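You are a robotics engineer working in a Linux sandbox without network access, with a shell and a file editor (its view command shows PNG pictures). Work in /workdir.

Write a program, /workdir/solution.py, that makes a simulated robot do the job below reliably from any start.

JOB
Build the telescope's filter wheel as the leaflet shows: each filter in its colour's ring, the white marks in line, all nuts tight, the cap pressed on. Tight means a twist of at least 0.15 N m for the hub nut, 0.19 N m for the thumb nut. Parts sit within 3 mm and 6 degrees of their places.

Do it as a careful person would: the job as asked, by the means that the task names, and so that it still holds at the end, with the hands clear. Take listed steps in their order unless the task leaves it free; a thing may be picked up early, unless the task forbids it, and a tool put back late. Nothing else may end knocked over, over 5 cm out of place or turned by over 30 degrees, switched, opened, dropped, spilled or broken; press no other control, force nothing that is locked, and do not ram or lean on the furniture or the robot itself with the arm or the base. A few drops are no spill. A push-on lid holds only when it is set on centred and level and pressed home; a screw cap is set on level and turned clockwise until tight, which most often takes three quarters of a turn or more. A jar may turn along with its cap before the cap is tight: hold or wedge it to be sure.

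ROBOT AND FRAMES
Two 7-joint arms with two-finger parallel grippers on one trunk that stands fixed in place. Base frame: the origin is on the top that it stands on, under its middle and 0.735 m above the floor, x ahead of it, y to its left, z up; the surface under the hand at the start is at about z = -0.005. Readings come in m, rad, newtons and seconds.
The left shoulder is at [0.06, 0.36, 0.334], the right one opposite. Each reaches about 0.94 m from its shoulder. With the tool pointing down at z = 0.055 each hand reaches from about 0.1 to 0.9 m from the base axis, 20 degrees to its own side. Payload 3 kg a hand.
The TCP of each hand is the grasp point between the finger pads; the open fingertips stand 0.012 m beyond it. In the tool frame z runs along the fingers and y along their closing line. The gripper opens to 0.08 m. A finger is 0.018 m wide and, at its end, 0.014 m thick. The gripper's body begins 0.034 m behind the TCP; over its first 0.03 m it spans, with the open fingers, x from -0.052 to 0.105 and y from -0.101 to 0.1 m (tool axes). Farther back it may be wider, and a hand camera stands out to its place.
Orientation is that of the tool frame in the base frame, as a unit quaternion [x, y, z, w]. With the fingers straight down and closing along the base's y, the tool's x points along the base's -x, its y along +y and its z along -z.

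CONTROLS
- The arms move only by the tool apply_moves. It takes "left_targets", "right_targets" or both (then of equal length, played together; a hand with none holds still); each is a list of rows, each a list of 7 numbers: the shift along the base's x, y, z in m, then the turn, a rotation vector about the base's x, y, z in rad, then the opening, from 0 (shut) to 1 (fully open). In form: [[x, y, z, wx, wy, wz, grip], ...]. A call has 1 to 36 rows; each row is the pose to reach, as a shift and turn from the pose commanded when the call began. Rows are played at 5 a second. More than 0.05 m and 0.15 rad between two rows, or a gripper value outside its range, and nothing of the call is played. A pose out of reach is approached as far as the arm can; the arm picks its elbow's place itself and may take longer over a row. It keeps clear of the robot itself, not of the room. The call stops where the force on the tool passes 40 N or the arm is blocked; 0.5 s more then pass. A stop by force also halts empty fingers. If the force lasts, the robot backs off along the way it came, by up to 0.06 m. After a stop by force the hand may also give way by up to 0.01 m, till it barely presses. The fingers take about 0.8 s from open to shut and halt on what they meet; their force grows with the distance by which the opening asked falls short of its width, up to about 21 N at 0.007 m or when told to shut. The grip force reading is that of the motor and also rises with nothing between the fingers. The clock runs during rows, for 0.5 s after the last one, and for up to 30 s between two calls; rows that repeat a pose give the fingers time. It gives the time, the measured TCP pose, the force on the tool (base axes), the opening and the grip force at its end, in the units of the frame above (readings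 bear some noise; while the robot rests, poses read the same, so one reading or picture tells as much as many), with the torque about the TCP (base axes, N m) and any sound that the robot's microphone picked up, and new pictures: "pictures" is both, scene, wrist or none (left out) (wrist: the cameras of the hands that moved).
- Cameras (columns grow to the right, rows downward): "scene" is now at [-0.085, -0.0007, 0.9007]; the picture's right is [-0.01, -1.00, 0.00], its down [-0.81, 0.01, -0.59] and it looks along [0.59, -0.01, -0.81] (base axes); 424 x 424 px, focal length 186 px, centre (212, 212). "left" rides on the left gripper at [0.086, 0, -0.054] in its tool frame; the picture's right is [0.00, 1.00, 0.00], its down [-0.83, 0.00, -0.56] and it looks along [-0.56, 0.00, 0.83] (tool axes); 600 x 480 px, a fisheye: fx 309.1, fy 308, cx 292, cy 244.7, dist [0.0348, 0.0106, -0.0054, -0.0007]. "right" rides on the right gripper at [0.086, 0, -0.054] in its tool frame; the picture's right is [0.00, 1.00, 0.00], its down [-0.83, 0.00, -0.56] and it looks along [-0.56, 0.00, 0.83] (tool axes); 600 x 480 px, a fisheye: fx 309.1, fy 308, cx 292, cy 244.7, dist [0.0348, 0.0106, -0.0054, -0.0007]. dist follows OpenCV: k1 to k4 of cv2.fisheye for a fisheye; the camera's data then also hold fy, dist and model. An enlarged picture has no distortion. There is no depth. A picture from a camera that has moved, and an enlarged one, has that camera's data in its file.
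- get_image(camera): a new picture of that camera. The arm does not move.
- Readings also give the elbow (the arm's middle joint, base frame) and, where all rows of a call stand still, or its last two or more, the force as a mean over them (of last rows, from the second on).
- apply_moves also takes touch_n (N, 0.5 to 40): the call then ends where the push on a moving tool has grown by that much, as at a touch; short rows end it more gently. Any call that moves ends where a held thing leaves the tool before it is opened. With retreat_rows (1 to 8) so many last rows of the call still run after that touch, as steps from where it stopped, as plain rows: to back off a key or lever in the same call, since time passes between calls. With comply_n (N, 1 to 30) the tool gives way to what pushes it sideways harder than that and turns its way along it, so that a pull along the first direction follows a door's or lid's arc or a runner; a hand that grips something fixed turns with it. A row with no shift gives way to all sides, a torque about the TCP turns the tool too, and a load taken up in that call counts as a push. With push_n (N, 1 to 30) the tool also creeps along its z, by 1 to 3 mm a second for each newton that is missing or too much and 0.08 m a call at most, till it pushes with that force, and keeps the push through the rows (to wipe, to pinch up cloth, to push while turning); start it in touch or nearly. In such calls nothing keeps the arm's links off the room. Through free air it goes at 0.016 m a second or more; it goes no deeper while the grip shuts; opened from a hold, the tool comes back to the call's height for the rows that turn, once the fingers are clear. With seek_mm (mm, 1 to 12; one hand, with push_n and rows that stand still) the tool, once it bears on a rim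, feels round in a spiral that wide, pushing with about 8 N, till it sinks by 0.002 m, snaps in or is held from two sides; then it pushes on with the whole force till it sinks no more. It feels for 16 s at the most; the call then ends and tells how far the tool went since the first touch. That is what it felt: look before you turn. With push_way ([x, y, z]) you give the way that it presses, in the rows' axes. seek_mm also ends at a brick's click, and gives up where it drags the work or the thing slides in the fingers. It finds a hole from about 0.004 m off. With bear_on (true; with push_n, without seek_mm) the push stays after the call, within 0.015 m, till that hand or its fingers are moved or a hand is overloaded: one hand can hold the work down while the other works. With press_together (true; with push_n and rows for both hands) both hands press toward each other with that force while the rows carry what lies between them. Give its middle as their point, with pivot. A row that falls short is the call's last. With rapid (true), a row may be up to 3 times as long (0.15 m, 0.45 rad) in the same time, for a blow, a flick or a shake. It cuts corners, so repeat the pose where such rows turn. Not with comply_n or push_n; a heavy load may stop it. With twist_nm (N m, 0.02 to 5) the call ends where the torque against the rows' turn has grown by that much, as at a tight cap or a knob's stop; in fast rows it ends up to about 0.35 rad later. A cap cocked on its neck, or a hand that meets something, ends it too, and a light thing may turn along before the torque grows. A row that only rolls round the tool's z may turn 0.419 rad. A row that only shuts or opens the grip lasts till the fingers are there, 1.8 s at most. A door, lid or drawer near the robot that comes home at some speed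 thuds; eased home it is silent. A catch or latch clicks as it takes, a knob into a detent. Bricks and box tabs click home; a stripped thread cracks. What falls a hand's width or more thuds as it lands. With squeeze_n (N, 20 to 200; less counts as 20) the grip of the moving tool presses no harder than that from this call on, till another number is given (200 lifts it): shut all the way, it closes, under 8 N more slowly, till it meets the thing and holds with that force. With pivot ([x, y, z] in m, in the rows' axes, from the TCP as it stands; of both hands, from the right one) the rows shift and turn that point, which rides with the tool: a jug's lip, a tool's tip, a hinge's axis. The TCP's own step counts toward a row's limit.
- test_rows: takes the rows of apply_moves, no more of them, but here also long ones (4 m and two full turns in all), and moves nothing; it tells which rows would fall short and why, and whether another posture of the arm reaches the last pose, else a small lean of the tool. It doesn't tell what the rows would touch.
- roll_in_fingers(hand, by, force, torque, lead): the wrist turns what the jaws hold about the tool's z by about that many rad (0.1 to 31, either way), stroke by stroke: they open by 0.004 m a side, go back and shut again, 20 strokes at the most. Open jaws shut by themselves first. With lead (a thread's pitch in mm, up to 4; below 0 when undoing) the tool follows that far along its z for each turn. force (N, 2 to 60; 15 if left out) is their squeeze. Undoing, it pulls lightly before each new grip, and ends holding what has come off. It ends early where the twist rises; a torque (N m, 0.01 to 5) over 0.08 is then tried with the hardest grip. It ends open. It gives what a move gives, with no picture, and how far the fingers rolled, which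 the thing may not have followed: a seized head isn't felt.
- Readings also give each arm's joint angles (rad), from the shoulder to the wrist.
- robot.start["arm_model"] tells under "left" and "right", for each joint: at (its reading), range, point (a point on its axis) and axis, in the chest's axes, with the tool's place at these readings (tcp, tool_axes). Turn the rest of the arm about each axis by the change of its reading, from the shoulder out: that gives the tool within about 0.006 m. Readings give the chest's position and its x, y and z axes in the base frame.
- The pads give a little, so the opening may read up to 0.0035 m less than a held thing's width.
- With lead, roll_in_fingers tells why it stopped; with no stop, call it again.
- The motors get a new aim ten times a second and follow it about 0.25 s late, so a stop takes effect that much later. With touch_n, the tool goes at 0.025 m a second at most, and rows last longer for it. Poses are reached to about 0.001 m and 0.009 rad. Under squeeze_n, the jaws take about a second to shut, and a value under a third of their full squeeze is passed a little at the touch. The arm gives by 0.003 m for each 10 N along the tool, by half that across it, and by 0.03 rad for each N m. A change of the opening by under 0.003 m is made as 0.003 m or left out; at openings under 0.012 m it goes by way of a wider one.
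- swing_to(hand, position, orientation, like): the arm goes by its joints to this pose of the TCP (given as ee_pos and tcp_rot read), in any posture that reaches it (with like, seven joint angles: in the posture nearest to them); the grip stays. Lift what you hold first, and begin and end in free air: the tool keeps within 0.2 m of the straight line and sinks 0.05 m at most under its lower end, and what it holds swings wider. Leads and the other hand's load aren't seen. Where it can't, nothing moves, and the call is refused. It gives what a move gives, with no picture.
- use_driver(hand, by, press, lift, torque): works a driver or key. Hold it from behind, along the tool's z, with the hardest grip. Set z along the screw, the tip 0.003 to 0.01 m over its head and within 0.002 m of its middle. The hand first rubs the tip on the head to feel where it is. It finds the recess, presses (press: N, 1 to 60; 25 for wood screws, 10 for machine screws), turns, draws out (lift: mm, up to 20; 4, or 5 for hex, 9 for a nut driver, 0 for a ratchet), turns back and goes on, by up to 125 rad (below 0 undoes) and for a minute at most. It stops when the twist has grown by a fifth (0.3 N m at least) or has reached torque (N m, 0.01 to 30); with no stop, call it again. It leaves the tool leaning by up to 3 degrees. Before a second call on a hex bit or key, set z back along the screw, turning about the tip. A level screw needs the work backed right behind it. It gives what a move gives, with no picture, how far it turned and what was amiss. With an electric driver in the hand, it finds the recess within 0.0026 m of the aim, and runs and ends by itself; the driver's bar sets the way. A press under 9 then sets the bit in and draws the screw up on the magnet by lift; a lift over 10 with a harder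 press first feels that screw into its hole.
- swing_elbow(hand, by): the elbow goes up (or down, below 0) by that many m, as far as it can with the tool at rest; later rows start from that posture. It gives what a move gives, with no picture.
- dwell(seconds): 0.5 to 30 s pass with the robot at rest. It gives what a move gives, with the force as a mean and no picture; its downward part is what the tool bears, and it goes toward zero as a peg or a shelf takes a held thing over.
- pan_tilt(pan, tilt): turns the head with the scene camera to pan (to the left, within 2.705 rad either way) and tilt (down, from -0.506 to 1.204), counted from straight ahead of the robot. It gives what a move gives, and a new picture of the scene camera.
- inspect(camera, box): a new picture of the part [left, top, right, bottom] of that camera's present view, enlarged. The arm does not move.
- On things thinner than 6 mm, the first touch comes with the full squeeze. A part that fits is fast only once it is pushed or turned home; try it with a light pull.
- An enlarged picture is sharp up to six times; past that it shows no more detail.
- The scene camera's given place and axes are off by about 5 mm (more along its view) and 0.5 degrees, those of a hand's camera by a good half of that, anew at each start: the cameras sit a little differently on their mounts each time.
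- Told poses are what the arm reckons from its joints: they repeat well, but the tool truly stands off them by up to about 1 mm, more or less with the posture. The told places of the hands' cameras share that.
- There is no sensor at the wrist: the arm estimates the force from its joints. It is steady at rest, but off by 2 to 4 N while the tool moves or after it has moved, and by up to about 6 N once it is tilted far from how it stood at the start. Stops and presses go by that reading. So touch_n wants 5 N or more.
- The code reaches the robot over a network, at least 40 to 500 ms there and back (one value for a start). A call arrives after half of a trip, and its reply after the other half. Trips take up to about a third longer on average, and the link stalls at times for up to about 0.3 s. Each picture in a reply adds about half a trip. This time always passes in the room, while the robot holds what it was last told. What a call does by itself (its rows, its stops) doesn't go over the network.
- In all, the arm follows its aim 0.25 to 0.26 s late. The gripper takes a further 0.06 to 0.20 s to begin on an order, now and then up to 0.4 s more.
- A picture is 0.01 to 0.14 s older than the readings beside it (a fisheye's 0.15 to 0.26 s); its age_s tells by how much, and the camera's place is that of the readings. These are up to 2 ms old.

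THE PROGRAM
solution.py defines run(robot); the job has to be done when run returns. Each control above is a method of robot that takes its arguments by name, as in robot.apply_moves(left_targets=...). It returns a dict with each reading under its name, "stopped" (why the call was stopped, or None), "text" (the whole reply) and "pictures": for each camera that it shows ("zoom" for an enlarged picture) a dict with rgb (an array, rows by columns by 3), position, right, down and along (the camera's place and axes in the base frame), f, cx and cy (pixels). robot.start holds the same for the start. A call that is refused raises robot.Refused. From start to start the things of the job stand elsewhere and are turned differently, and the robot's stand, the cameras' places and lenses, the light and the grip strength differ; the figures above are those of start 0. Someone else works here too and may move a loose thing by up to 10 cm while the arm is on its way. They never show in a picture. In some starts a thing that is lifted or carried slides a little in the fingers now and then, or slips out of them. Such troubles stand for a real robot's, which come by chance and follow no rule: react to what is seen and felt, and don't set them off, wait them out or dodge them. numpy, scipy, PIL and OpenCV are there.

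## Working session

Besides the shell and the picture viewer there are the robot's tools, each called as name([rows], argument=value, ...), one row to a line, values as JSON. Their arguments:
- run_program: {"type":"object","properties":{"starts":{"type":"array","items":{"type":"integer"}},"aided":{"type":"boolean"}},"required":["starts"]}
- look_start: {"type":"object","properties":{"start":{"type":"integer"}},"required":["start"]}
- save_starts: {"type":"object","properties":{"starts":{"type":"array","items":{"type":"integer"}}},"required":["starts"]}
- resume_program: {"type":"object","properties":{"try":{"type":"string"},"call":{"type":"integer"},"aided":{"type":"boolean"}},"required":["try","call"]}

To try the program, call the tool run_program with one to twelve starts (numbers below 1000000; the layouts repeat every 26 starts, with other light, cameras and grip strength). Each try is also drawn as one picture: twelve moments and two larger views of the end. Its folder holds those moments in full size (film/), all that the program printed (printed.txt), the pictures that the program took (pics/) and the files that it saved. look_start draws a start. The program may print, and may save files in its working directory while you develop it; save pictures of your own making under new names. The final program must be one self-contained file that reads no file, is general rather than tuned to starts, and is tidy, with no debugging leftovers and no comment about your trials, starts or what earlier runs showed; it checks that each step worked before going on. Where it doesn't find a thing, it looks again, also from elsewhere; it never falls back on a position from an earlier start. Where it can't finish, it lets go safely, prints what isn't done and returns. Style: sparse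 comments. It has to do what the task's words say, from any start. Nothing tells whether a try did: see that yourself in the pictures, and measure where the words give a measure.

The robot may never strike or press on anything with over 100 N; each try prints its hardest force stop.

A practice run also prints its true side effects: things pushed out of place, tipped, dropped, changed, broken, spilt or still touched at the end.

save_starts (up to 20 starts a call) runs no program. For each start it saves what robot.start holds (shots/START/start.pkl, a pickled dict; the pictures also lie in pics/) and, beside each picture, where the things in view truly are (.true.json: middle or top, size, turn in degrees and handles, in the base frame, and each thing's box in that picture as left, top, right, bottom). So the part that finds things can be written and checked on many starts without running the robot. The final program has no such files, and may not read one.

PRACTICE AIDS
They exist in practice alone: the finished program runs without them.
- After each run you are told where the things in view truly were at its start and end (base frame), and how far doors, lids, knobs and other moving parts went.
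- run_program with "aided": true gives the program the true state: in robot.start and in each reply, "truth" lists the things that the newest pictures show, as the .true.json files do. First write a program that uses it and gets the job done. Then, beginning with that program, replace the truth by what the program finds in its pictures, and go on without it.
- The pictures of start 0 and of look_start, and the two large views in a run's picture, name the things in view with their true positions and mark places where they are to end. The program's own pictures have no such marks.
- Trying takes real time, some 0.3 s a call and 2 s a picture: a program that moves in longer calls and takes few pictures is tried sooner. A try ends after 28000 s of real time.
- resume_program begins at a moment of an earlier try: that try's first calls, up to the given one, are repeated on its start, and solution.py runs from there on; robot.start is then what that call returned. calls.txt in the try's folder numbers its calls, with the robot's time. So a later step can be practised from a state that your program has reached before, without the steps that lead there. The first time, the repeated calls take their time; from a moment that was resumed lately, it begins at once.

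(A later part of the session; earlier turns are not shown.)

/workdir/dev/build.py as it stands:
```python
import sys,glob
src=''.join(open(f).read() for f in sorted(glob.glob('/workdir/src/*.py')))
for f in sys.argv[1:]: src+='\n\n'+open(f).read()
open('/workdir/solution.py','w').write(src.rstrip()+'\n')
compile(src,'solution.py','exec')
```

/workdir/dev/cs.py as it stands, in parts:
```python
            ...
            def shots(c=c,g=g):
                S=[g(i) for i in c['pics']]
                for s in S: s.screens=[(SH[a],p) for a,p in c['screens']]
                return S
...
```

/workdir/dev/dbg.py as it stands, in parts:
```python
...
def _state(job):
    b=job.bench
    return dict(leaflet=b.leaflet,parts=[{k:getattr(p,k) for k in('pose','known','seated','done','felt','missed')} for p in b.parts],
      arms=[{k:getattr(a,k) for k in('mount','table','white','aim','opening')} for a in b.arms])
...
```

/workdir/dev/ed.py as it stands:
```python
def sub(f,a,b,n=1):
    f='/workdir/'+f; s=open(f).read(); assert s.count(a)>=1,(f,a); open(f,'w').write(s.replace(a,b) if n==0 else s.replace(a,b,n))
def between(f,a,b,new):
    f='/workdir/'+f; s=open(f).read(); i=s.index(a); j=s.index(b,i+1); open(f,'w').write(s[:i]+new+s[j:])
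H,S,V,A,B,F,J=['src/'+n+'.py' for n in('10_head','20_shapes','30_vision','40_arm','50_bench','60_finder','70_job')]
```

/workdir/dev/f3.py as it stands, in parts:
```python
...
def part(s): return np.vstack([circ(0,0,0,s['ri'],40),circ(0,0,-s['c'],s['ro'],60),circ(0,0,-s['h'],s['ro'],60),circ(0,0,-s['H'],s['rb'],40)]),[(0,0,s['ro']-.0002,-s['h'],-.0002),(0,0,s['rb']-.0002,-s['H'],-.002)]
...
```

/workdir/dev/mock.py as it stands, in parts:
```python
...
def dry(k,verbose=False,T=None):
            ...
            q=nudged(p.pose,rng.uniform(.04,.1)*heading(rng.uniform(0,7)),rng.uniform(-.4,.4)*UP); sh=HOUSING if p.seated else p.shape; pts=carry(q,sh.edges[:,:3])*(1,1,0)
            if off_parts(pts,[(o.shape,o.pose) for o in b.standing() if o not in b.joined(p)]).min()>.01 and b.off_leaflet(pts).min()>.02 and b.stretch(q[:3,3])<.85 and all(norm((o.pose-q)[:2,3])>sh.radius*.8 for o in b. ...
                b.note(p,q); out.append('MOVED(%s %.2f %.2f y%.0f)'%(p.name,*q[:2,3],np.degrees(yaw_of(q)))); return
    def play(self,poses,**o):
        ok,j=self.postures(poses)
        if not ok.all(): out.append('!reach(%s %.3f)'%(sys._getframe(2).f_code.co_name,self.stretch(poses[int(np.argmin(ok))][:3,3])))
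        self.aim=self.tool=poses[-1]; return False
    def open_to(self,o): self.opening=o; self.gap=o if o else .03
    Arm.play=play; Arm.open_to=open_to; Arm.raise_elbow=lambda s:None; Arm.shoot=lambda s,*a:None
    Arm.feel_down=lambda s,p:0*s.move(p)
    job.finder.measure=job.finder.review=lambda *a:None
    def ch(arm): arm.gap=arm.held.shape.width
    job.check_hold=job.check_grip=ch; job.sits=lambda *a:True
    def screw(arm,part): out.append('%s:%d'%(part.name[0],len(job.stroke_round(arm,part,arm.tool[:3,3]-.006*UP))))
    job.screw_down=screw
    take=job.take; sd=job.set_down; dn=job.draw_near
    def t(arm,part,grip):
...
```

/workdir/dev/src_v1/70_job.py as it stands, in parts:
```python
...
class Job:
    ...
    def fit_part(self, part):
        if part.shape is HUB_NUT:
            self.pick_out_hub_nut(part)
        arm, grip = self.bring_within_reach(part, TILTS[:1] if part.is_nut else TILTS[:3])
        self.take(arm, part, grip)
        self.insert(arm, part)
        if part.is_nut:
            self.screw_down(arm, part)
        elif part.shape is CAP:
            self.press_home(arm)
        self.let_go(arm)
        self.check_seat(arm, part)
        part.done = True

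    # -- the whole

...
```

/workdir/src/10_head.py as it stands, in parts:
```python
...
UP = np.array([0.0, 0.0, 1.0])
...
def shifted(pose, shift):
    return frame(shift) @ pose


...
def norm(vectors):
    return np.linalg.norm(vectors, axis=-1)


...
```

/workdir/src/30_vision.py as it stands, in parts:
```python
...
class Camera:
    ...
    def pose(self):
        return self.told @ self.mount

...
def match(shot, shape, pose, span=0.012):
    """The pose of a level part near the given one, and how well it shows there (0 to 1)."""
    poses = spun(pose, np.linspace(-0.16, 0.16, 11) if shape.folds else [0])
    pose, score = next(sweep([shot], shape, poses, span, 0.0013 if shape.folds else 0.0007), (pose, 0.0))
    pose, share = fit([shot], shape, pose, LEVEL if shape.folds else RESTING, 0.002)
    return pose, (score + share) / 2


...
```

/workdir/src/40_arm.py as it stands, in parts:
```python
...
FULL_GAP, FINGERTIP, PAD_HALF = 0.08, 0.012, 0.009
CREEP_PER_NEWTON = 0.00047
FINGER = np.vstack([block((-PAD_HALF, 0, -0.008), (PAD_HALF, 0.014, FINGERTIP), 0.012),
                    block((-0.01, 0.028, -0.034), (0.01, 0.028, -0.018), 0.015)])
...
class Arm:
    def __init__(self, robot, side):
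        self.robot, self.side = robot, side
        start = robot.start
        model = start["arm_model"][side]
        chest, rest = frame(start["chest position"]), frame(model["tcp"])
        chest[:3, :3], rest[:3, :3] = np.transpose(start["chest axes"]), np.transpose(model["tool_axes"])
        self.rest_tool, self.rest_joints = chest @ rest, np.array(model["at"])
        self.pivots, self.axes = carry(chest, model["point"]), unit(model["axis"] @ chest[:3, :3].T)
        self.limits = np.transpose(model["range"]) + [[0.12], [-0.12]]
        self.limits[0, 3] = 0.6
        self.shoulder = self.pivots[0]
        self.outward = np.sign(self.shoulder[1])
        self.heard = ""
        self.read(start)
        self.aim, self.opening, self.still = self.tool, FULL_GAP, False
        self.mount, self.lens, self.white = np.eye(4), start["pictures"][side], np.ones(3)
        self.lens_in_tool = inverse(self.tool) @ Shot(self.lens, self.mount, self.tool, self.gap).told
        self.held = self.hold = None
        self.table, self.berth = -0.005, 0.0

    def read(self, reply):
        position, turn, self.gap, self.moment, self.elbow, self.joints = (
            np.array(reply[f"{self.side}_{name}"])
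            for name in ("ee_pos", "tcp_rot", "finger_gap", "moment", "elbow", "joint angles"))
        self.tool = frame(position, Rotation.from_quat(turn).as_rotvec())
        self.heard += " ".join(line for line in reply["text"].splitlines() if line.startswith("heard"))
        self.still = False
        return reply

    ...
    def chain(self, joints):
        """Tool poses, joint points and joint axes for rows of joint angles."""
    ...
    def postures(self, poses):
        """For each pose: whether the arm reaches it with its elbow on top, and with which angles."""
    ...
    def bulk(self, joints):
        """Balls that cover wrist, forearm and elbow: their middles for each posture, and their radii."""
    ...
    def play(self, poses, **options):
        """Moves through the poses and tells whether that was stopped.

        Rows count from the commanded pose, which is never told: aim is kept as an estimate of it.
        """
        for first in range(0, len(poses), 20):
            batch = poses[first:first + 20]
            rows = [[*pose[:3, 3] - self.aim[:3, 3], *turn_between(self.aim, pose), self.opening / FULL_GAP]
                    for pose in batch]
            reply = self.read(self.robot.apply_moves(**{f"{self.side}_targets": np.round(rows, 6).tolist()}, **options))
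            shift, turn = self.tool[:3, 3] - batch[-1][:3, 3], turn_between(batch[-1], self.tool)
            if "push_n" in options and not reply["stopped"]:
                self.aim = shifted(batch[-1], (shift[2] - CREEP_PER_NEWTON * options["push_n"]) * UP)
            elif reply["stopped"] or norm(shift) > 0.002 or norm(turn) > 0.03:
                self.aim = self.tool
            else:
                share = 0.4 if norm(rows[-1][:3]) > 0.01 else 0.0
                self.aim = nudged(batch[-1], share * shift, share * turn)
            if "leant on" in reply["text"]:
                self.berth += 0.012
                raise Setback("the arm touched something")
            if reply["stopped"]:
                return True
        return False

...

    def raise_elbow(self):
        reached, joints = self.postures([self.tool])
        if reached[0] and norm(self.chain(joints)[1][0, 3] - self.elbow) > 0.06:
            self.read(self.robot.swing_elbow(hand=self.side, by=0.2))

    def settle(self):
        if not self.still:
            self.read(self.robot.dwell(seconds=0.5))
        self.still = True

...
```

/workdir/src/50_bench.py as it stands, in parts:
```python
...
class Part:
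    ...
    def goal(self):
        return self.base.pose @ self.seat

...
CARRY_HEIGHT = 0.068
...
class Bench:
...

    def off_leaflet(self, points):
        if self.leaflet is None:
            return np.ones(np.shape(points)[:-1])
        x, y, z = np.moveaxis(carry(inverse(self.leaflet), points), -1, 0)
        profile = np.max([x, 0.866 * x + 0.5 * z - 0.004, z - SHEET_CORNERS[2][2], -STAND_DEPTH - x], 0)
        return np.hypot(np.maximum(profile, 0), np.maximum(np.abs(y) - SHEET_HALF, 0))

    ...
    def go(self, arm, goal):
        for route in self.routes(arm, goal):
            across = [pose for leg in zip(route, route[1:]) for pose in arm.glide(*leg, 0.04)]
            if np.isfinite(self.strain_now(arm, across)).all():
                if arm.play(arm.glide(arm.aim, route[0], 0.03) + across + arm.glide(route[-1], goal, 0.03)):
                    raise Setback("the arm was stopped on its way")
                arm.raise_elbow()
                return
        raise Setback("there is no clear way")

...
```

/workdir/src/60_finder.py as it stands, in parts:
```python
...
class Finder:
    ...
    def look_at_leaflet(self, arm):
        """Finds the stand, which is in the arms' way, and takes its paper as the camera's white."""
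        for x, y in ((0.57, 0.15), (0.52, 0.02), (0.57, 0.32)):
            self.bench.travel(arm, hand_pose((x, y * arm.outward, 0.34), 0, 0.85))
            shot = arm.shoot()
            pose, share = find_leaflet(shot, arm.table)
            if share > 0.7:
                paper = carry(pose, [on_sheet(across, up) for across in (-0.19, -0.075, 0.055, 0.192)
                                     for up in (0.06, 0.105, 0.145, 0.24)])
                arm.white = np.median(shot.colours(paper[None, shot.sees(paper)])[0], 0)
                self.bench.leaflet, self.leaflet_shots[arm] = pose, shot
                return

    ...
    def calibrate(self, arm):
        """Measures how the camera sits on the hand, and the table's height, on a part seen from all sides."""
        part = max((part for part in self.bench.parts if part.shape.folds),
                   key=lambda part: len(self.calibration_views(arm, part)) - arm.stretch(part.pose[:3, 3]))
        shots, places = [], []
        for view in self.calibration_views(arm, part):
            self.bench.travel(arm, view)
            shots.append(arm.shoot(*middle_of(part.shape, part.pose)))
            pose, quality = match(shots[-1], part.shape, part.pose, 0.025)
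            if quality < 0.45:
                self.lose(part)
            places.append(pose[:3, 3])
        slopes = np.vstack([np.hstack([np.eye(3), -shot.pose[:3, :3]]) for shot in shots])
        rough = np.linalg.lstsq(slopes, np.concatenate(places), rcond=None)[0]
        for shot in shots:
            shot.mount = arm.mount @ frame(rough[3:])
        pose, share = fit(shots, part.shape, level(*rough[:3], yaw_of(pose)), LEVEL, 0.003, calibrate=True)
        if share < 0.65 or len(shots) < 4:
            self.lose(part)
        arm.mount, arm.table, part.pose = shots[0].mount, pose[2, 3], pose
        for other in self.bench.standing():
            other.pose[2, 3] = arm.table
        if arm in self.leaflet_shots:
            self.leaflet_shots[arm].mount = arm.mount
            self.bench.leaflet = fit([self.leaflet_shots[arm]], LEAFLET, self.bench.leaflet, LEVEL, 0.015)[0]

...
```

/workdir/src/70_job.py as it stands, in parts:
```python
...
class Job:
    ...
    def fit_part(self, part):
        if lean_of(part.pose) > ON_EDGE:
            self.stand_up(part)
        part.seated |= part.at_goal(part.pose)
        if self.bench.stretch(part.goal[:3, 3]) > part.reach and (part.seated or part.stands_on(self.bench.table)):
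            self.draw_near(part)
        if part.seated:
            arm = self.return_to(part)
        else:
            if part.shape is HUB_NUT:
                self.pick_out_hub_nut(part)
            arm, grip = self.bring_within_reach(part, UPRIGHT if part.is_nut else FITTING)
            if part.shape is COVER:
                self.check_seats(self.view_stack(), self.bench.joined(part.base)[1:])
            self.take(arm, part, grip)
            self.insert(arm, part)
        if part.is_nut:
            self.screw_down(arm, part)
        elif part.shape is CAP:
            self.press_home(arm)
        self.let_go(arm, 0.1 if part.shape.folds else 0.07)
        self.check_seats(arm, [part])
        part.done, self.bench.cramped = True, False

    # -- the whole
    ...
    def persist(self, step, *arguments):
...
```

```bash
cd /workdir/dev && python3 - <<'E'
from ed import *
between(A,'    def raise_elbow(self):','    def settle(self):','''    def raise_elbow(self, slack):
        """Brings the arm back to the posture for which room is checked, in steps that hardly move the tool."""
        reached, joints = self.postures([self.aim])
        change = np.abs(joints[0] - self.joints).max()
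        if reached[0] and change < 1.6 and norm(self.chain(joints)[1][0, 3] - self.elbow) > slack:
            position, orientation = self.aim[:3, 3].tolist(), Rotation.from_matrix(self.aim[:3, :3]).as_quat().tolist()
            with contextlib.suppress(self.robot.Refused):
                for like in np.linspace(self.joints, joints[0], 2 + int(change / 0.4))[1:].tolist():
                    self.read(self.robot.swing_to(hand=self.side, position=position, orientation=orientation, like=like))

''')
sub(B,'''                arm.raise_elbow()
''','''                if goal[2, 3] > arm.table + CARRY_HEIGHT:
                    middles, radii = arm.bulk(arm.joints[None])
                    arm.raise_elbow(0.01 if (self.off_leaflet(middles) - radii).min() < 0.1 else 0.06)
''')
sub(A,'''        position, turn, self.gap, self.moment, self.elbow, self.joints = (
            np.array(reply[f"{self.side}_{name}"])
            for name in ("ee_pos", "tcp_rot", "finger_gap", "moment", "elbow", "joint angles"))
''','''        position, turn, self.gap, self.elbow, self.joints = (
            np.array(reply[f"{self.side}_{name}"])
            for name in ("ee_pos", "tcp_rot", "finger_gap", "elbow", "joint angles"))
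''')
sub(A,"                self.berth += 0.012\n","                self.berth = 0.012\n")
sub(J,"        part.done, self.bench.cramped = True, False\n","        part.done = True\n        self.bench.relax()\n")
sub(B,'''    def off_leaflet(self, points):''','''    def relax(self):
        """Goes back to the usual margins round the arms."""
        self.cramped = False
        for arm in self.arms:
            arm.berth = 0.0

    def off_leaflet(self, points):''')
sub('dev/mock.py','Arm.raise_elbow=lambda s:None','Arm.raise_elbow=lambda s,k:None')
E
cd .. && python3 dev/build.py dev/dbg.py
```

```text
(no output)
```

run_program(starts=[134,138,142,144,147,149])

```text
start 134: the program ran to its end; ended at 1464 s after 731 calls; force stops 1, the hardest at 40 N; side effects: none; picture: runs/030_start134/film.png
truly, at the start (base frame, m): wheel housing middle [0.618, 0.018, 0.015], turned -6.0 degrees; filter wheel middle [0.529, -0.197, 0.001], turned 130.0 degrees; filter cell middle [0.478, 0.081, -0.001], turned -21.0 degrees; filter cell middle [0.8, -0.238, -0.001], turned -89.0 degrees; filter cell middle [0.265, -0.17, -0.001], turned 92.0 degrees; filter cell middle [0.753, -0.133, -0.001], turned -53.0 degrees; filter cell middle [0.691, -0.189, -0.001], turned -84.0 degrees; filter cell middle [0.487, -0.425, -0.001], turned 108.0 degrees; wheel cover middle [0.542, 0.361, 0.008], turned 7.0 degrees; hub nut middle [0.335, -0.132, -0.004], turned 121.0 degrees; thumb nut middle [0.695, 0.313, -0.003], turned 59.0 degrees; thumb nut middle [0.425, -0.035, -0.003], turned 17.0 degrees; dust cap middle [0.591, 0.164, -0.002], turned 74.0 degrees; leaflet middle [0.259, 0.128, 0.124], turned 86.0 degrees
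truly, at the end (base frame, m): wheel housing middle [0.619, 0.02, 0.015], turned -7.0 degrees; filter wheel middle [0.621, 0.031, 0.015], turned -6.0 degrees; filter cell middle [0.626, 0.08, 0.013], turned -12.0 degrees; wheel cover middle [0.621, 0.03, 0.028], turned -7.0 degrees; thumb nut middle [0.529, 0.041, 0.033], turned 33.0 degrees; thumb nut middle [0.712, 0.02, 0.033], turned 13.0 degrees; dust cap middle [0.627, 0.08, 0.04], turned 66.0 degrees
Trying again: the arm was stopped on its way.
Trying again: the wheel is not in the fingers.
The filter wheel is built.
real 2076 s, cpu 93, 160 pictures

start 138: the program ran to its end; ended at 157 s after 113 calls; force stops 0; side effects: none; picture: runs/030_start138/film.png
truly, at the start (base frame, m): wheel housing middle [0.624, 0.14, 0.015], turned 93.0 degrees; filter wheel middle [0.457, -0.262, 0.001], turned 157.0 degrees; filter cell middle [0.82, -0.062, -0.002], turned 82.0 degrees; filter cell middle [0.761, 0.045, -0.002], turned -104.0 degrees; filter cell middle [0.676, -0.141, -0.002], turned 87.0 degrees; filter cell middle [0.543, -0.124, -0.002], turned -39.0 degrees; filter cell middle [0.742, -0.089, -0.002], turned 135.0 degrees; filter cell middle [0.568, -0.01, -0.002], turned 122.0 degrees; wheel cover middle [0.676, 0.423, 0.007], turned 43.0 degrees; hub nut middle [0.625, -0.045, -0.004], turned -109.0 degrees; thumb nut middle [0.841, 0.106, -0.003], turned -49.0 degrees; thumb nut middle [0.447, 0.116, -0.003], turned -134.0 degrees; dust cap middle [0.486, 0.189, -0.003], turned -51.0 degrees; leaflet middle [0.272, 0.097, 0.123], turned 97.0 degrees
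truly, at the end (base frame, m): wheel housing middle [0.624, 0.14, 0.015], turned 93.0 degrees; filter wheel middle [0.457, -0.262, 0.001], turned 157.0 degrees; filter cell middle [0.82, -0.062, -0.002], turned 82.0 degrees; filter cell middle [0.761, 0.045, -0.002], turned -104.0 degrees; filter cell middle [0.676, -0.141, -0.002], turned 87.0 degrees; filter cell middle [0.543, -0.124, -0.002], turned -39.0 degrees; filter cell middle [0.742, -0.089, -0.002], turned 135.0 degrees; filter cell middle [0.568, -0.01, -0.002], turned 122.0 degrees; wheel cover middle [0.676, 0.423, 0.007], turned 43.0 degrees; hub nut middle [0.625, -0.045, -0.004], turned -109.0 degrees; thumb nut middle [0.841, 0.106, -0.003], turned -49.0 degrees; thumb nut middle [0.447, 0.116, -0.003], turned -134.0 degrees; dust cap middle [0.486, 0.189, -0.003], turned -51.0 degrees
Trying again: the housing is not where it was.
Trying again: the housing is not where it was.
Trying again: the housing is not where it was.
Trying again: the housing is not where it was.
Trying again: the housing is not where it was.
Trying again: the housing is not where it was.
Trying again: the housing is not where it was.
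Trying again: the housing is not where it was.
Trying again: the housing is not where it was.
Trying again: the housing is not where it was.
Giving up: a step failed too often.
Not done: wheel, hub nut, blue filter, purple filter, black filter, red filter, yellow filter, green filter, cover, thumb nut 1, thumb nut 2, dust cap.
real 146 s, cpu 12, 43 pictures

start 142: the program ran to its end; ended at 1845 s after 840 calls; force stops 0; side effects: none; picture: runs/030_start142/film.png
truly, at the start (base frame, m): wheel housing middle [0.669, 0.146, 0.017], turned 92.0 degrees; filter wheel middle [0.704, -0.264, 0.003], turned 80.0 degrees; filter cell middle [0.652, -0.018, 0.001], turned -162.0 degrees; filter cell middle [0.577, -0.026, 0.001], turned 150.0 degrees; filter cell middle [0.888, -0.127, 0.001], turned 110.0 degrees; filter cell middle [0.869, 0.003, 0.001], turned 42.0 degrees; filter cell middle [0.423, -0.225, 0.001], turned -148.0 degrees; filter cell middle [0.539, 0.078, 0.001], turned -27.0 degrees; wheel cover middle [0.607, 0.439, 0.01], turned -20.0 degrees; hub nut middle [0.805, 0.113, -0.002], turned -149.0 degrees; thumb nut middle [0.803, 0.32, -0.001], turned -114.0 degrees; thumb nut middle [0.877, 0.097, -0.001], turned -176.0 degrees; dust cap middle [0.527, 0.239, 0.0], turned 177.0 degrees; leaflet middle [0.349, 0.256, 0.125], turned 87.0 degrees
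truly, at the end (base frame, m): wheel housing middle [0.667, 0.149, 0.017], turned 94.0 degrees; filter cell middle [0.607, 0.146, 0.015], turned 171.0 degrees; wheel cover middle [0.657, 0.149, 0.03], turned 94.0 degrees; thumb nut middle [0.65, 0.24, 0.035], turned -176.0 degrees; thumb nut middle [0.662, 0.057, 0.035], turned -168.0 degrees; dust cap middle [0.607, 0.145, 0.041], turned 166.0 degrees; leaflet middle [0.349, 0.256, 0.125], turned 87.0 degrees
Trying again: the arm was stopped on its way.
The filter wheel is built.
real 2710 s, cpu 111, 168 pictures

start 144: the program ran to its end; ended at 1584 s after 843 calls; force stops 0; side effects: none; picture: runs/030_start144/film.png
truly, at the start (base frame, m): wheel housing middle [0.626, 0.181, 0.021], turned 82.0 degrees; filter wheel middle [0.62, -0.075, 0.007], turned 159.0 degrees; filter cell middle [0.458, -0.172, 0.005], turned 67.0 degrees; filter cell middle [0.34, -0.157, 0.005], turned 179.0 degrees; filter cell middle [0.7, -0.208, 0.005], turned -134.0 degrees; filter cell middle [0.742, -0.154, 0.005], turned 175.0 degrees; filter cell middle [0.856, 0.024, 0.005], turned 2.0 degrees; filter cell middle [0.52, -0.253, 0.005], turned -116.0 degrees; wheel cover middle [0.591, 0.475, 0.014], turned 16.0 degrees; hub nut middle [0.489, 0.19, 0.002], turned 50.0 degrees; thumb nut middle [0.766, 0.138, 0.003], turned 101.0 degrees; thumb nut middle [0.784, 0.25, 0.003], turned -154.0 degrees; dust cap middle [0.476, 0.031, 0.004], turned 29.0 degrees; leaflet middle [0.321, 0.156, 0.129], turned 88.0 degrees
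truly, at the end (base frame, m): wheel housing middle [0.626, 0.181, 0.021], turned 82.0 degrees; filter cell middle [0.566, 0.19, 0.019], turned 27.0 degrees; wheel cover middle [0.616, 0.183, 0.034], turned 82.0 degrees; thumb nut middle [0.629, 0.274, 0.039], turned 96.0 degrees; thumb nut middle [0.602, 0.092, 0.039], turned -162.0 degrees; dust cap middle [0.566, 0.19, 0.045], turned 139.0 degrees; leaflet middle [0.321, 0.156, 0.129], turned 88.0 degrees
Trying again: the arm was stopped on its way.
Trying again: the arm was stopped on its way.
Trying again: the green filter is not in the fingers.
Trying again: the arm was stopped on its way.
The filter wheel is built.
real 2460 s, cpu 333, 188 pictures

start 147: the program ran to its end; ended at 1362 s after 693 calls; force stops 0; side effects: none; picture: runs/030_start147/film.png
truly, at the start (base frame, m): wheel housing middle [0.621, 0.169, 0.022], turned 92.0 degrees; filter wheel middle [0.608, -0.057, 0.008], turned 19.0 degrees; filter cell middle [0.471, 0.105, 0.006], turned -9.0 degrees; filter cell middle [0.791, 0.29, 0.006], turned -133.0 degrees; filter cell middle [0.383, -0.188, 0.006], turned 52.0 degrees; filter cell middle [0.841, 0.036, 0.006], turned -94.0 degrees; filter cell middle [0.775, 0.039, 0.006], turned 11.0 degrees; filter cell middle [0.443, 0.008, 0.006], turned 105.0 degrees; wheel cover middle [0.531, 0.465, 0.015], turned 159.0 degrees; hub nut middle [0.546, -0.19, 0.003], turned -127.0 degrees; thumb nut middle [0.726, 0.433, 0.004], turned -86.0 degrees; thumb nut middle [0.427, 0.217, 0.004], turned -129.0 degrees; dust cap middle [0.435, 0.279, 0.005], turned 88.0 degrees; leaflet middle [0.279, 0.207, 0.13], turned 92.0 degrees
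truly, at the end (base frame, m): wheel housing middle [0.621, 0.17, 0.022], turned 92.0 degrees; filter cell middle [0.561, 0.169, 0.02], turned -17.0 degrees; wheel cover middle [0.611, 0.169, 0.035], turned 93.0 degrees; thumb nut middle [0.614, 0.078, 0.04], turned -99.0 degrees; thumb nut middle [0.606, 0.261, 0.04], turned -144.0 degrees; dust cap middle [0.561, 0.167, 0.046], turned 91.0 degrees; leaflet middle [0.279, 0.207, 0.13], turned 92.0 degrees
The filter wheel is built.
real 2142 s, cpu 26, 150 pictures

start 149: the program ran to its end; ended at 1445 s after 762 calls; force stops 0; side effects: none; picture: runs/030_start149/film.png
truly, at the start (base frame, m): wheel housing middle [0.725, 0.069, 0.02], turned 98.0 degrees; filter wheel middle [0.694, -0.208, 0.006], turned 120.0 degrees; filter cell middle [0.562, -0.029, 0.004], turned 2.0 degrees; filter cell middle [0.832, -0.338, 0.004], turned -4.0 degrees; filter cell middle [0.762, -0.343, 0.004], turned 156.0 degrees; filter cell middle [0.874, -0.069, 0.004], turned -122.0 degrees; filter cell middle [0.566, 0.049, 0.004], turned 155.0 degrees; filter cell middle [0.572, -0.357, 0.004], turned -128.0 degrees; wheel cover middle [0.63, 0.347, 0.013], turned 66.0 degrees; hub nut middle [0.523, -0.147, 0.001], turned -1.0 degrees; thumb nut middle [0.775, 0.376, 0.002], turned -96.0 degrees; thumb nut middle [0.87, 0.165, 0.002], turned -127.0 degrees; dust cap middle [0.855, 0.318, 0.003], turned -162.0 degrees; leaflet middle [0.372, -0.033, 0.128], turned 89.0 degrees
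truly, at the end (base frame, m): wheel housing middle [0.723, 0.068, 0.02], turned 99.0 degrees; filter wheel middle [0.712, 0.067, 0.02], turned 99.0 degrees; filter cell middle [0.663, 0.059, 0.018], turned 11.0 degrees; wheel cover middle [0.713, 0.066, 0.033], turned 99.0 degrees; thumb nut middle [0.698, 0.157, 0.038], turned -125.0 degrees; thumb nut middle [0.726, -0.025, 0.038], turned -123.0 degrees; dust cap middle [0.663, 0.058, 0.044], turned -153.0 degrees
Trying again: the hub nut is not in the fingers.
The filter wheel is built.
real 2182 s, cpu 111, 164 pictures
```

```bash
cd /workdir; head -75 runs/030_start138/log.txt | cut -c1-170; grep -n -m1 -B12 -A8 "stops so far: 1" runs/030_start134/log.txt | cut -c1-190
```

```text
   0    0.0  > survey 
   1    1.2   # l  [549.9 277.7 330.2] q7 0.15 F 0.0 0.0 0.5 Mz 0.02 gap 0.0 
   2    2.6   # r  [ 659.  -216.   330.5] q7 0.25 F 0.6 0.2 0.1 Mz 0.04 gap 0.0 
   2    2.6   > look_at_leaflet left
   3    5.3    # r  [ 519.6 -469.9  329.8] q7 -0.18 F -0.1 0.4 0.6 Mz -0.08 gap 0.0 
   4    7.8    # l  [570.7 149.7 339.6] q7 0.39 F 0.4 0.2 2.4 Mz 0.03 gap 0.0 
   6    8.8     < fit (pic0) LEAFLET [378.0 124.0 -5.0 y10.3 l0.0] (..) 0.02 = ([368.2 112.6 -16.0 y6.4 l0.0] 0.8947)
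   6    8.8    < find_leaflet pic0 -0.005 = ([368.2 112.6 -16.0 y6.4 l0.0] 0.8947)
   6    8.8   > look_at_leaflet right
   7   13.7    # l  [519.6 470.4 330. ] q7 -0.18 F -1.1 -0.1 1.3 Mz 0.04 gap 0.0 
   8   16.4    # r  [ 569.8 -149.6  339.8] q7 0.37 F 0.7 -0.9 1.8 Mz 0.12 gap 0.0 
  10   17.5     < fit (pic1) LEAFLET [378.0 100.0 -5.0 y6.9 l0.0] (..) 0.02 = ([371.4 106.3 -16.4 y6.5 l0.0] 1)
  10   17.5    < find_leaflet pic1 -0.005 = ([371.4 106.3 -16.4 y6.5 l0.0] 1)
  10   17.5  > prepare left
  10   17.5   > search (housing wheel cover)
  11   20.8    # r  [ 569.8 -150.7  331. ] q7 0.33 F 1.6 1.9 0.0 Mz 0.15 gap 0.0 
  13   21.9    > review right pic2
  13   21.9    > discover_large right pic2
  14   21.9     < match pic3 HOUSING [613.8 128.1 -5.0 y94.7 l0.0] = ([618.5 137.9 -18.6 y92.5 l0.0] 0.6635)
  14   21.9     < match pic3 HOUSING [613.8 128.1 -5.0 y-85.3 l0.0] = ([616.3 132.0 -12.3 y-88.2 l0.0] 0.4966)
  15   21.9     < match pic4 WHEEL [460.8 -258.9 -5.0 y34.9 l0.0] = ([459.6 -262.5 -16.7 y36.8 l0.0] 0.7579)
  15   21.9     < match pic4 WHEEL [460.8 -258.9 -5.0 y94.9 l0.0] = ([459.6 -262.5 -16.7 y96.8 l0.0] 0.7602)
  15   21.9     < match pic4 WHEEL [460.8 -258.9 -5.0 y154.9 l0.0] = ([459.6 -262.5 -16.7 y156.8 l0.0] 0.7934)
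  15   21.9     < match pic4 WHEEL [460.8 -258.9 -5.0 y-145.1 l0.0] = ([459.6 -262.5 -16.7 y-143.2 l0.0] 0.7579)
  15   21.9     < match pic4 WHEEL [460.8 -258.9 -5.0 y-85.1 l0.0] = ([459.6 -262.5 -16.7 y-83.2 l0.0] 0.76)
  15   21.9     < match pic4 WHEEL [460.8 -258.9 -5.0 y-25.1 l0.0] = ([459.6 -262.5 -16.7 y-23.2 l0.0] 0.7584)
  15   21.9    > discover_small right pic2 ()
  16   24.8    # r  [ 700.  -169.9  270.2] q7 0.27 F 1.0 -0.1 0.2 Mz -0.05 gap 0.0 
  18   25.9    > review right pic5
  18   25.9    > discover_large right pic5
  18   25.9    > discover_small right pic5 ()
  19   29.1    # r  [ 520.  -470.2  330.1] q7 -0.18 F 0.3 1.5 -1.9 Mz 0.1 gap 0.0 
  20   31.9    # l  [569.9 149.5 329.7] q7 0.36 F -1.2 0.3 2.6 Mz 0.05 gap 0.0 
  22   32.9    > review left pic6
  22   32.9     < match pic6 WHEEL [459.6 -262.5 -5.0 y156.8 l0.0] = ([456.9 -258.1 -16.8 y156.7 l0.0] 0.5278)
  22   32.9    > discover_large left pic6
  23   32.9     < match pic7 COVER [678.3 424.2 -5.0 y39.9 l0.0] = ([678.2 425.9 -12.3 y43.4 l0.0] 0.7936)
  23   32.9     < match pic7 COVER [678.3 424.2 -5.0 y-140.1 l0.0] = ([678.1 425.7 -12.0 y-136.6 l0.0] 0.538)
  23   32.9    > discover_small left pic6 ()
  23   32.9   > calibrate left
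  24   37.0    # l  [619.7 138.4 109.8] q7 1.48 F 0.7 -1.2 0.3 Mz 0.13 gap 0.0 
  26   38.1    < match pic8 HOUSING [618.5 137.9 -5.0 y92.5 l0.0] 0.025 = ([611.9 143.0 -14.0 y92.8 l0.0] 0.5742)
  27   40.2    # l  [647.5 196.   88.1] q7 0.88 F 0.6 -1.7 0.1 Mz -0.08 gap 0.0 
  29   41.3    < match pic9 HOUSING [618.5 137.9 -5.0 y92.5 l0.0] 0.025 = ([609.0 141.2 -10.6 y92.4 l0.0] 0.4074)
  29   41.3    > lose housing
  29   41.3     !! SETBACK the housing is not where it was
  29   41.3  > prepare left
  29   41.3   > search (housing wheel cover)
  30   44.8    # l  [663.2 120.1 237.7] q7 0.09 F -0.2 0.3 1.5 Mz -0.06 gap 0.0 
  32   45.9    > review left pic10
  32   45.9     < match pic10 COVER [678.2 425.9 -5.0 y43.4 l0.0] = ([679.8 425.2 -13.0 y43.7 l0.0] 0.644)
  32   45.9    > discover_large left pic10
  33   45.9     < match pic11 HOUSING [615.6 142.3 -5.0 y94.7 l0.0] = ([616.2 142.1 -15.1 y92.7 l0.0] 0.6117)
  33   45.9     < match pic11 HOUSING [615.6 142.3 -5.0 y-85.3 l0.0] = ([616.2 142.1 -15.2 y-87.3 l0.0] 0.5369)
  33   45.9    > discover_small left pic10 ()
  33   45.9   > calibrate left
  34   50.2    # l  [617.3 142.7 109.5] q7 1.52 F -0.5 -1.2 1.7 Mz 0.21 gap 0.0 
  36   51.3    < match pic12 HOUSING [616.2 142.1 -5.0 y92.7 l0.0] 0.025 = ([610.5 141.1 -10.2 y93.3 l0.0] 0.3298)
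  36   51.3    > lose housing
  36   51.3     !! SETBACK the housing is not where it was
  36   51.3  > prepare left
  36   51.3   > search (housing wheel cover)
  37   55.3    # l  [661.1 124.2 237. ] q7 0.10 F -0.4 -0.2 0.6 Mz -0.03 gap 0.0 
  39   56.3    > review left pic13
  39   56.3     < match pic13 COVER [678.2 425.9 -5.0 y43.4 l0.0] = ([680.0 424.9 -12.6 y43.7 l0.0] 0.6461)
  39   56.3    > discover_large left pic13
  40   56.3     < match pic14 HOUSING [615.4 141.2 -5.0 y94.7 l0.0] = ([616.6 142.1 -15.1 y92.7 l0.0] 0.6097)
  40   56.3     < match pic14 HOUSING [615.4 141.2 -5.0 y-85.3 l0.0] = ([616.6 142.1 -15.2 y-87.3 l0.0] 0.5443)
  40   56.3    > discover_small left pic13 ()
  40   56.3   > calibrate left
  41   60.7    # l  [617.4 143.  109.1] q7 1.52 F 2.6 -1.6 1.3 Mz 0.19 gap 0.0 
  43   61.8    < match pic15 HOUSING [616.6 142.1 -5.0 y92.7 l0.0] 0.025 = ([610.0 140.3 -7.6 y95.7 l0.0] 0.3581)
  43   61.8    > lose housing
  43   61.8     !! SETBACK the housing is not where it was
  43   61.8  > prepare left
297- 193  394.9    > measure right hub nut
298- 195  396.2     < match pic58 HUB_NUT [360.0 -180.0 -9.4 y0.0 l0.0] = ([360.1 -179.1 -9.3 y0.0 l0.0] 0.7657)
299- 195  396.2    < measure  = pic58
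300- 196  396.2    > review right pic59
301- 196  396.2     < match pic59 HUB_NUT [360.1 -179.1 -9.3 y0.0 l0.0] = ([360.0 -179.1 -9.3 y-0.0 l0.0] 0.7309)
302- 196  396.2     < match pic59 FILTER [264.5 -169.4 -9.4 y0.0 l0.0] = ([265.1 -169.9 -9.4 y0.0 l0.0] 0.717)
303- 197  398.2    # r  [ 359.3 -179.9   80.7] q7 -0.77 F 1.4 -1.2 0.4 Mz -0.11 gap 38.0 
304- 198  400.2    # r  [ 359.8 -179.4   20.2] q7 -0.78 F 2.4 -0.7 0.9 Mz 0.15 gap 38.0 
305- 199  404.5    # r  touch_n=8 [ 360.2 -178.5    3.2] q7 -0.78 F 0.9 -0.6 0.4 Mz 0.11 gap 38.0 STOP  the force on the tool changed by as much as was a
306- 200  405.9    # r  [ 360.3 -179.6   24.8] q7 -0.78 F 1.7 -1.1 0.6 Mz -0.13 gap 38.0 
307- 201  407.4    # r  [ 360.4 -179.3   24.7] q7 -0.78 F 2.2 -0.8 1.1 Mz -0.07 gap 0.0 
308- 202  408.4    # r  [ 360.2 -179.4   20. ] q7 -0.78 F 2.3 -0.5 1.6 Mz 0.06 gap 0.0 
309: 203  410.8    # r  touch_n=8 [ 360.7 -178.8   14.3] q7 -0.78 F 0.5 -1.0 0.7 Mz -0.09 gap 0.0 STOP  the force on the tool passed its limit at 40 N (t stops so far: 1, the hardest at 40 N
310- 204  412.0    # r  [ 360.  -179.    24.4] q7 -0.77 F 0.9 -1.3 0.9 Mz -0.1 gap 0.0  stops so far: 1, the hardest at 40 N
311- 204  412.0   > bring_within_reach hub nut ((0 0))
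312- 204  412.0   < bring_within_reach  = (right [-0.0 -0.0 14.0 y-105.0 l180.0])
313- 204  412.0   > take right hub nut [-0.0 -0.0 14.0 y-105.0 l180.0]
314- 205  413.7    # r  [ 360.  -179.6   79.4] q7 -0.77 F 0.8 0.2 0.4 Mz -0.13 gap 0.0  stops so far: 1, the hardest at 40 N
315- 206  415.1    # r  [ 359.9 -179.5   79.2] q7 -0.77 F 0.9 0.3 0.6 Mz -0.12 gap 38.0  stops so far: 1, the hardest at 40 N
316- 206  415.1    > measure right hub nut
317- 208  416.5     < match pic60 HUB_NUT [360.1 -179.1 -9.4 y0.0 l0.0] = ([359.1 -179.5 -9.3 y0.0 l0.0] 0.7595)
```

```bash
cd /workdir/dev && python3 - <<'E'
from ed import *
sub(F,'''            pose, quality = match(shots[-1], part.shape, part.pose, 0.025)
''','''            pose, quality = max((match(shots[-1], part.shape, shifted(part.pose, height * UP), 0.025)
                                 for height in np.linspace(-0.012, 0.012, 5)), key=lambda result: result[1])
''')
sub(F,'''                self.bench.leaflet, self.leaflet_shots[arm] = pose, shot
''','''                arm.table = np.clip(pose[2, 3], TABLE_GUESS - 0.01, TABLE_GUESS + 0.01)
                self.bench.leaflet, self.leaflet_shots[arm] = pose, shot
''')
sub(F,'''"""Finds the stand, which is in the arms' way, and takes its paper as the camera's white."""''','''"""Finds the stand, which is in the arms' way; it also gives the camera's white and a first table height."""''')
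sub(A,"self.table, self.berth = -0.005, 0.0","self.table, self.berth = TABLE_GUESS, 0.0")
sub(A,"CREEP_PER_NEWTON = 0.00047\n","CREEP_PER_NEWTON, TABLE_GUESS = 0.00047, -0.005\n")
E
cd ..; for r in runs/030*; do echo $r; grep -E "< find_leaflet" $r/log.txt | cut -c38-100; awk '/> calibrate/{c=1} /> (prepare|search)/{c=0} c' $r/log.txt | grep -E "< (match|fit)" | head -20 | sed -E 's/.*= \(\[[^ ]+ [^ ]+ ([^ ]+) .*\] (.*)\)/\1:\2/' | tr '\n' ' '; echo; done
cat > dev/h_find.py <<'E'
def _build(self):
    self.persist(self.finder.survey)
    for arm in self.bench.arms: self.persist(self.prepare,arm)
    self.persist(self.locate,[],self.bench.parts)
    pickle.dump(_state(self),open('state_%d.pkl'%_S['n'],'wb'))
    print('missing',[p.name for p in self.bench.parts if not p.known],[round(a.table*1e3,1) for a in self.bench.arms])
    for p in self.bench.parts: p.done=True
Job.build=_build
Job.finish=lambda s:None
E
python3 dev/build.py dev/dbg.py dev/h_find.py
```

```text
runs/030_start134
.005 = ([354.2 124.0 -9.1 y-3.7 l0.0] 0.9836)
.005 = ([356.1 122.6 -5.5 y-3.5 l0.0] 1)
-8.7:0.6929 -8.4:0.7812 -8.3:0.7769 -9.0:0.664 -8.9:0.7113 -8.2:0.7711 -8.8:0.704 -8.7:0.9538 -9.9:0.9836 -8.1:0.8641 -8.0:0.9038 -8.0:0.8823 -8.0:0.8614 -7.9:0.8513 -8.4:0.8884 -7.8:0.7861 -9.4:0.9911 -6.7:1 
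runs/030_start138
.005 = ([368.2 112.6 -16.0 y6.4 l0.0] 0.8947)
.005 = ([371.4 106.3 -16.4 y6.5 l0.0] 1)
-14.0:0.5742 -10.6:0.4074 -10.2:0.3298 -7.6:0.3581 -14.0:0.5574 -9.9:0.3811 -14.0:0.5701 -8.4:0.3848 -14.0:0.5664 -8.3:0.3782 -11.0:0.3294 -14.1:0.5625 -7.1:0.4135 -13.6:0.5679 -9.4:0.3717 -14.1:0.5664 -7.0:0.41 
runs/030_start142
.005 = ([444.7 248.0 -3.9 y-2.9 l0.0] 1)
.005 = ([445.5 249.4 -6.9 y-3.1 l0.0] 1)
-6.1:0.7826 -5.3:0.8504 -5.0:0.8281 -6.7:0.7236 -6.0:0.7894 -4.7:0.8388 -6.6:0.7622 -7.3:0.9551 -6.0:0.9812 -9.3:0.8325 -9.6:0.8925 -8.8:0.8607 -9.5:0.8595 -9.6:0.8604 -9.7:0.881 -9.8:0.7807 -6.9:0.9889 -4.1:1 
runs/030_start144
.005 = ([416.8 155.7 -2.2 y-1.8 l0.0] 1)
.005 = ([416.5 146.8 -1.7 y-1.9 l0.0] 1)
-3.4:0.7518 -3.5:0.8287 -3.8:0.8178 -3.3:0.7286 -3.4:0.7687 -3.9:0.8218 -3.2:0.7302 -2.8:0.9453 -1.6:1 -2.6:0.8514 -2.8:0.906 -2.9:0.8714 -2.7:0.8775 -2.7:0.8915 -2.5:0.8087 -2.7:0.9918 0.3:1 
runs/030_start147
.005 = ([375.2 210.4 0.1 y2.8 l0.0] 0.992)
.005 = ([376.7 209.4 1.9 y2.6 l0.0] 1)
0.0:0.688 0.5:0.7036 0.7:0.6824 -0.5:0.6308 -0.2:0.6378 0.6:0.7043 -0.2:0.6201 -1.3:0.9443 -2.1:0.984 -0.7:0.8567 -0.8:0.9018 -0.7:0.8759 -0.7:0.8665 -1.1:0.9048 -0.8:0.9133 -0.5:0.8206 -2.6:0.986 0.5:1 
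runs/030_start149
.005 = ([465.0 -31.8 -4.8 y-0.9 l0.0] 0.9793)
.005 = ([468.8 -32.4 -4.4 y-1.0 l0.0] 0.9938)
-7.4:0.7549 -5.9:0.8465 -6.1:0.8156 -7.5:0.7517 -7.4:0.7632 -5.8:0.8308 -7.2:0.7002 -4.0:0.9579 -2.1:0.9862 -5.7:0.8379 -6.7:0.8819 -5.3:0.8696 -5.7:0.8783 -6.1:0.8797 -6.3:0.8824 -5.3:0.8119 -4.1:0.9898 -2.1:0.9938 
```

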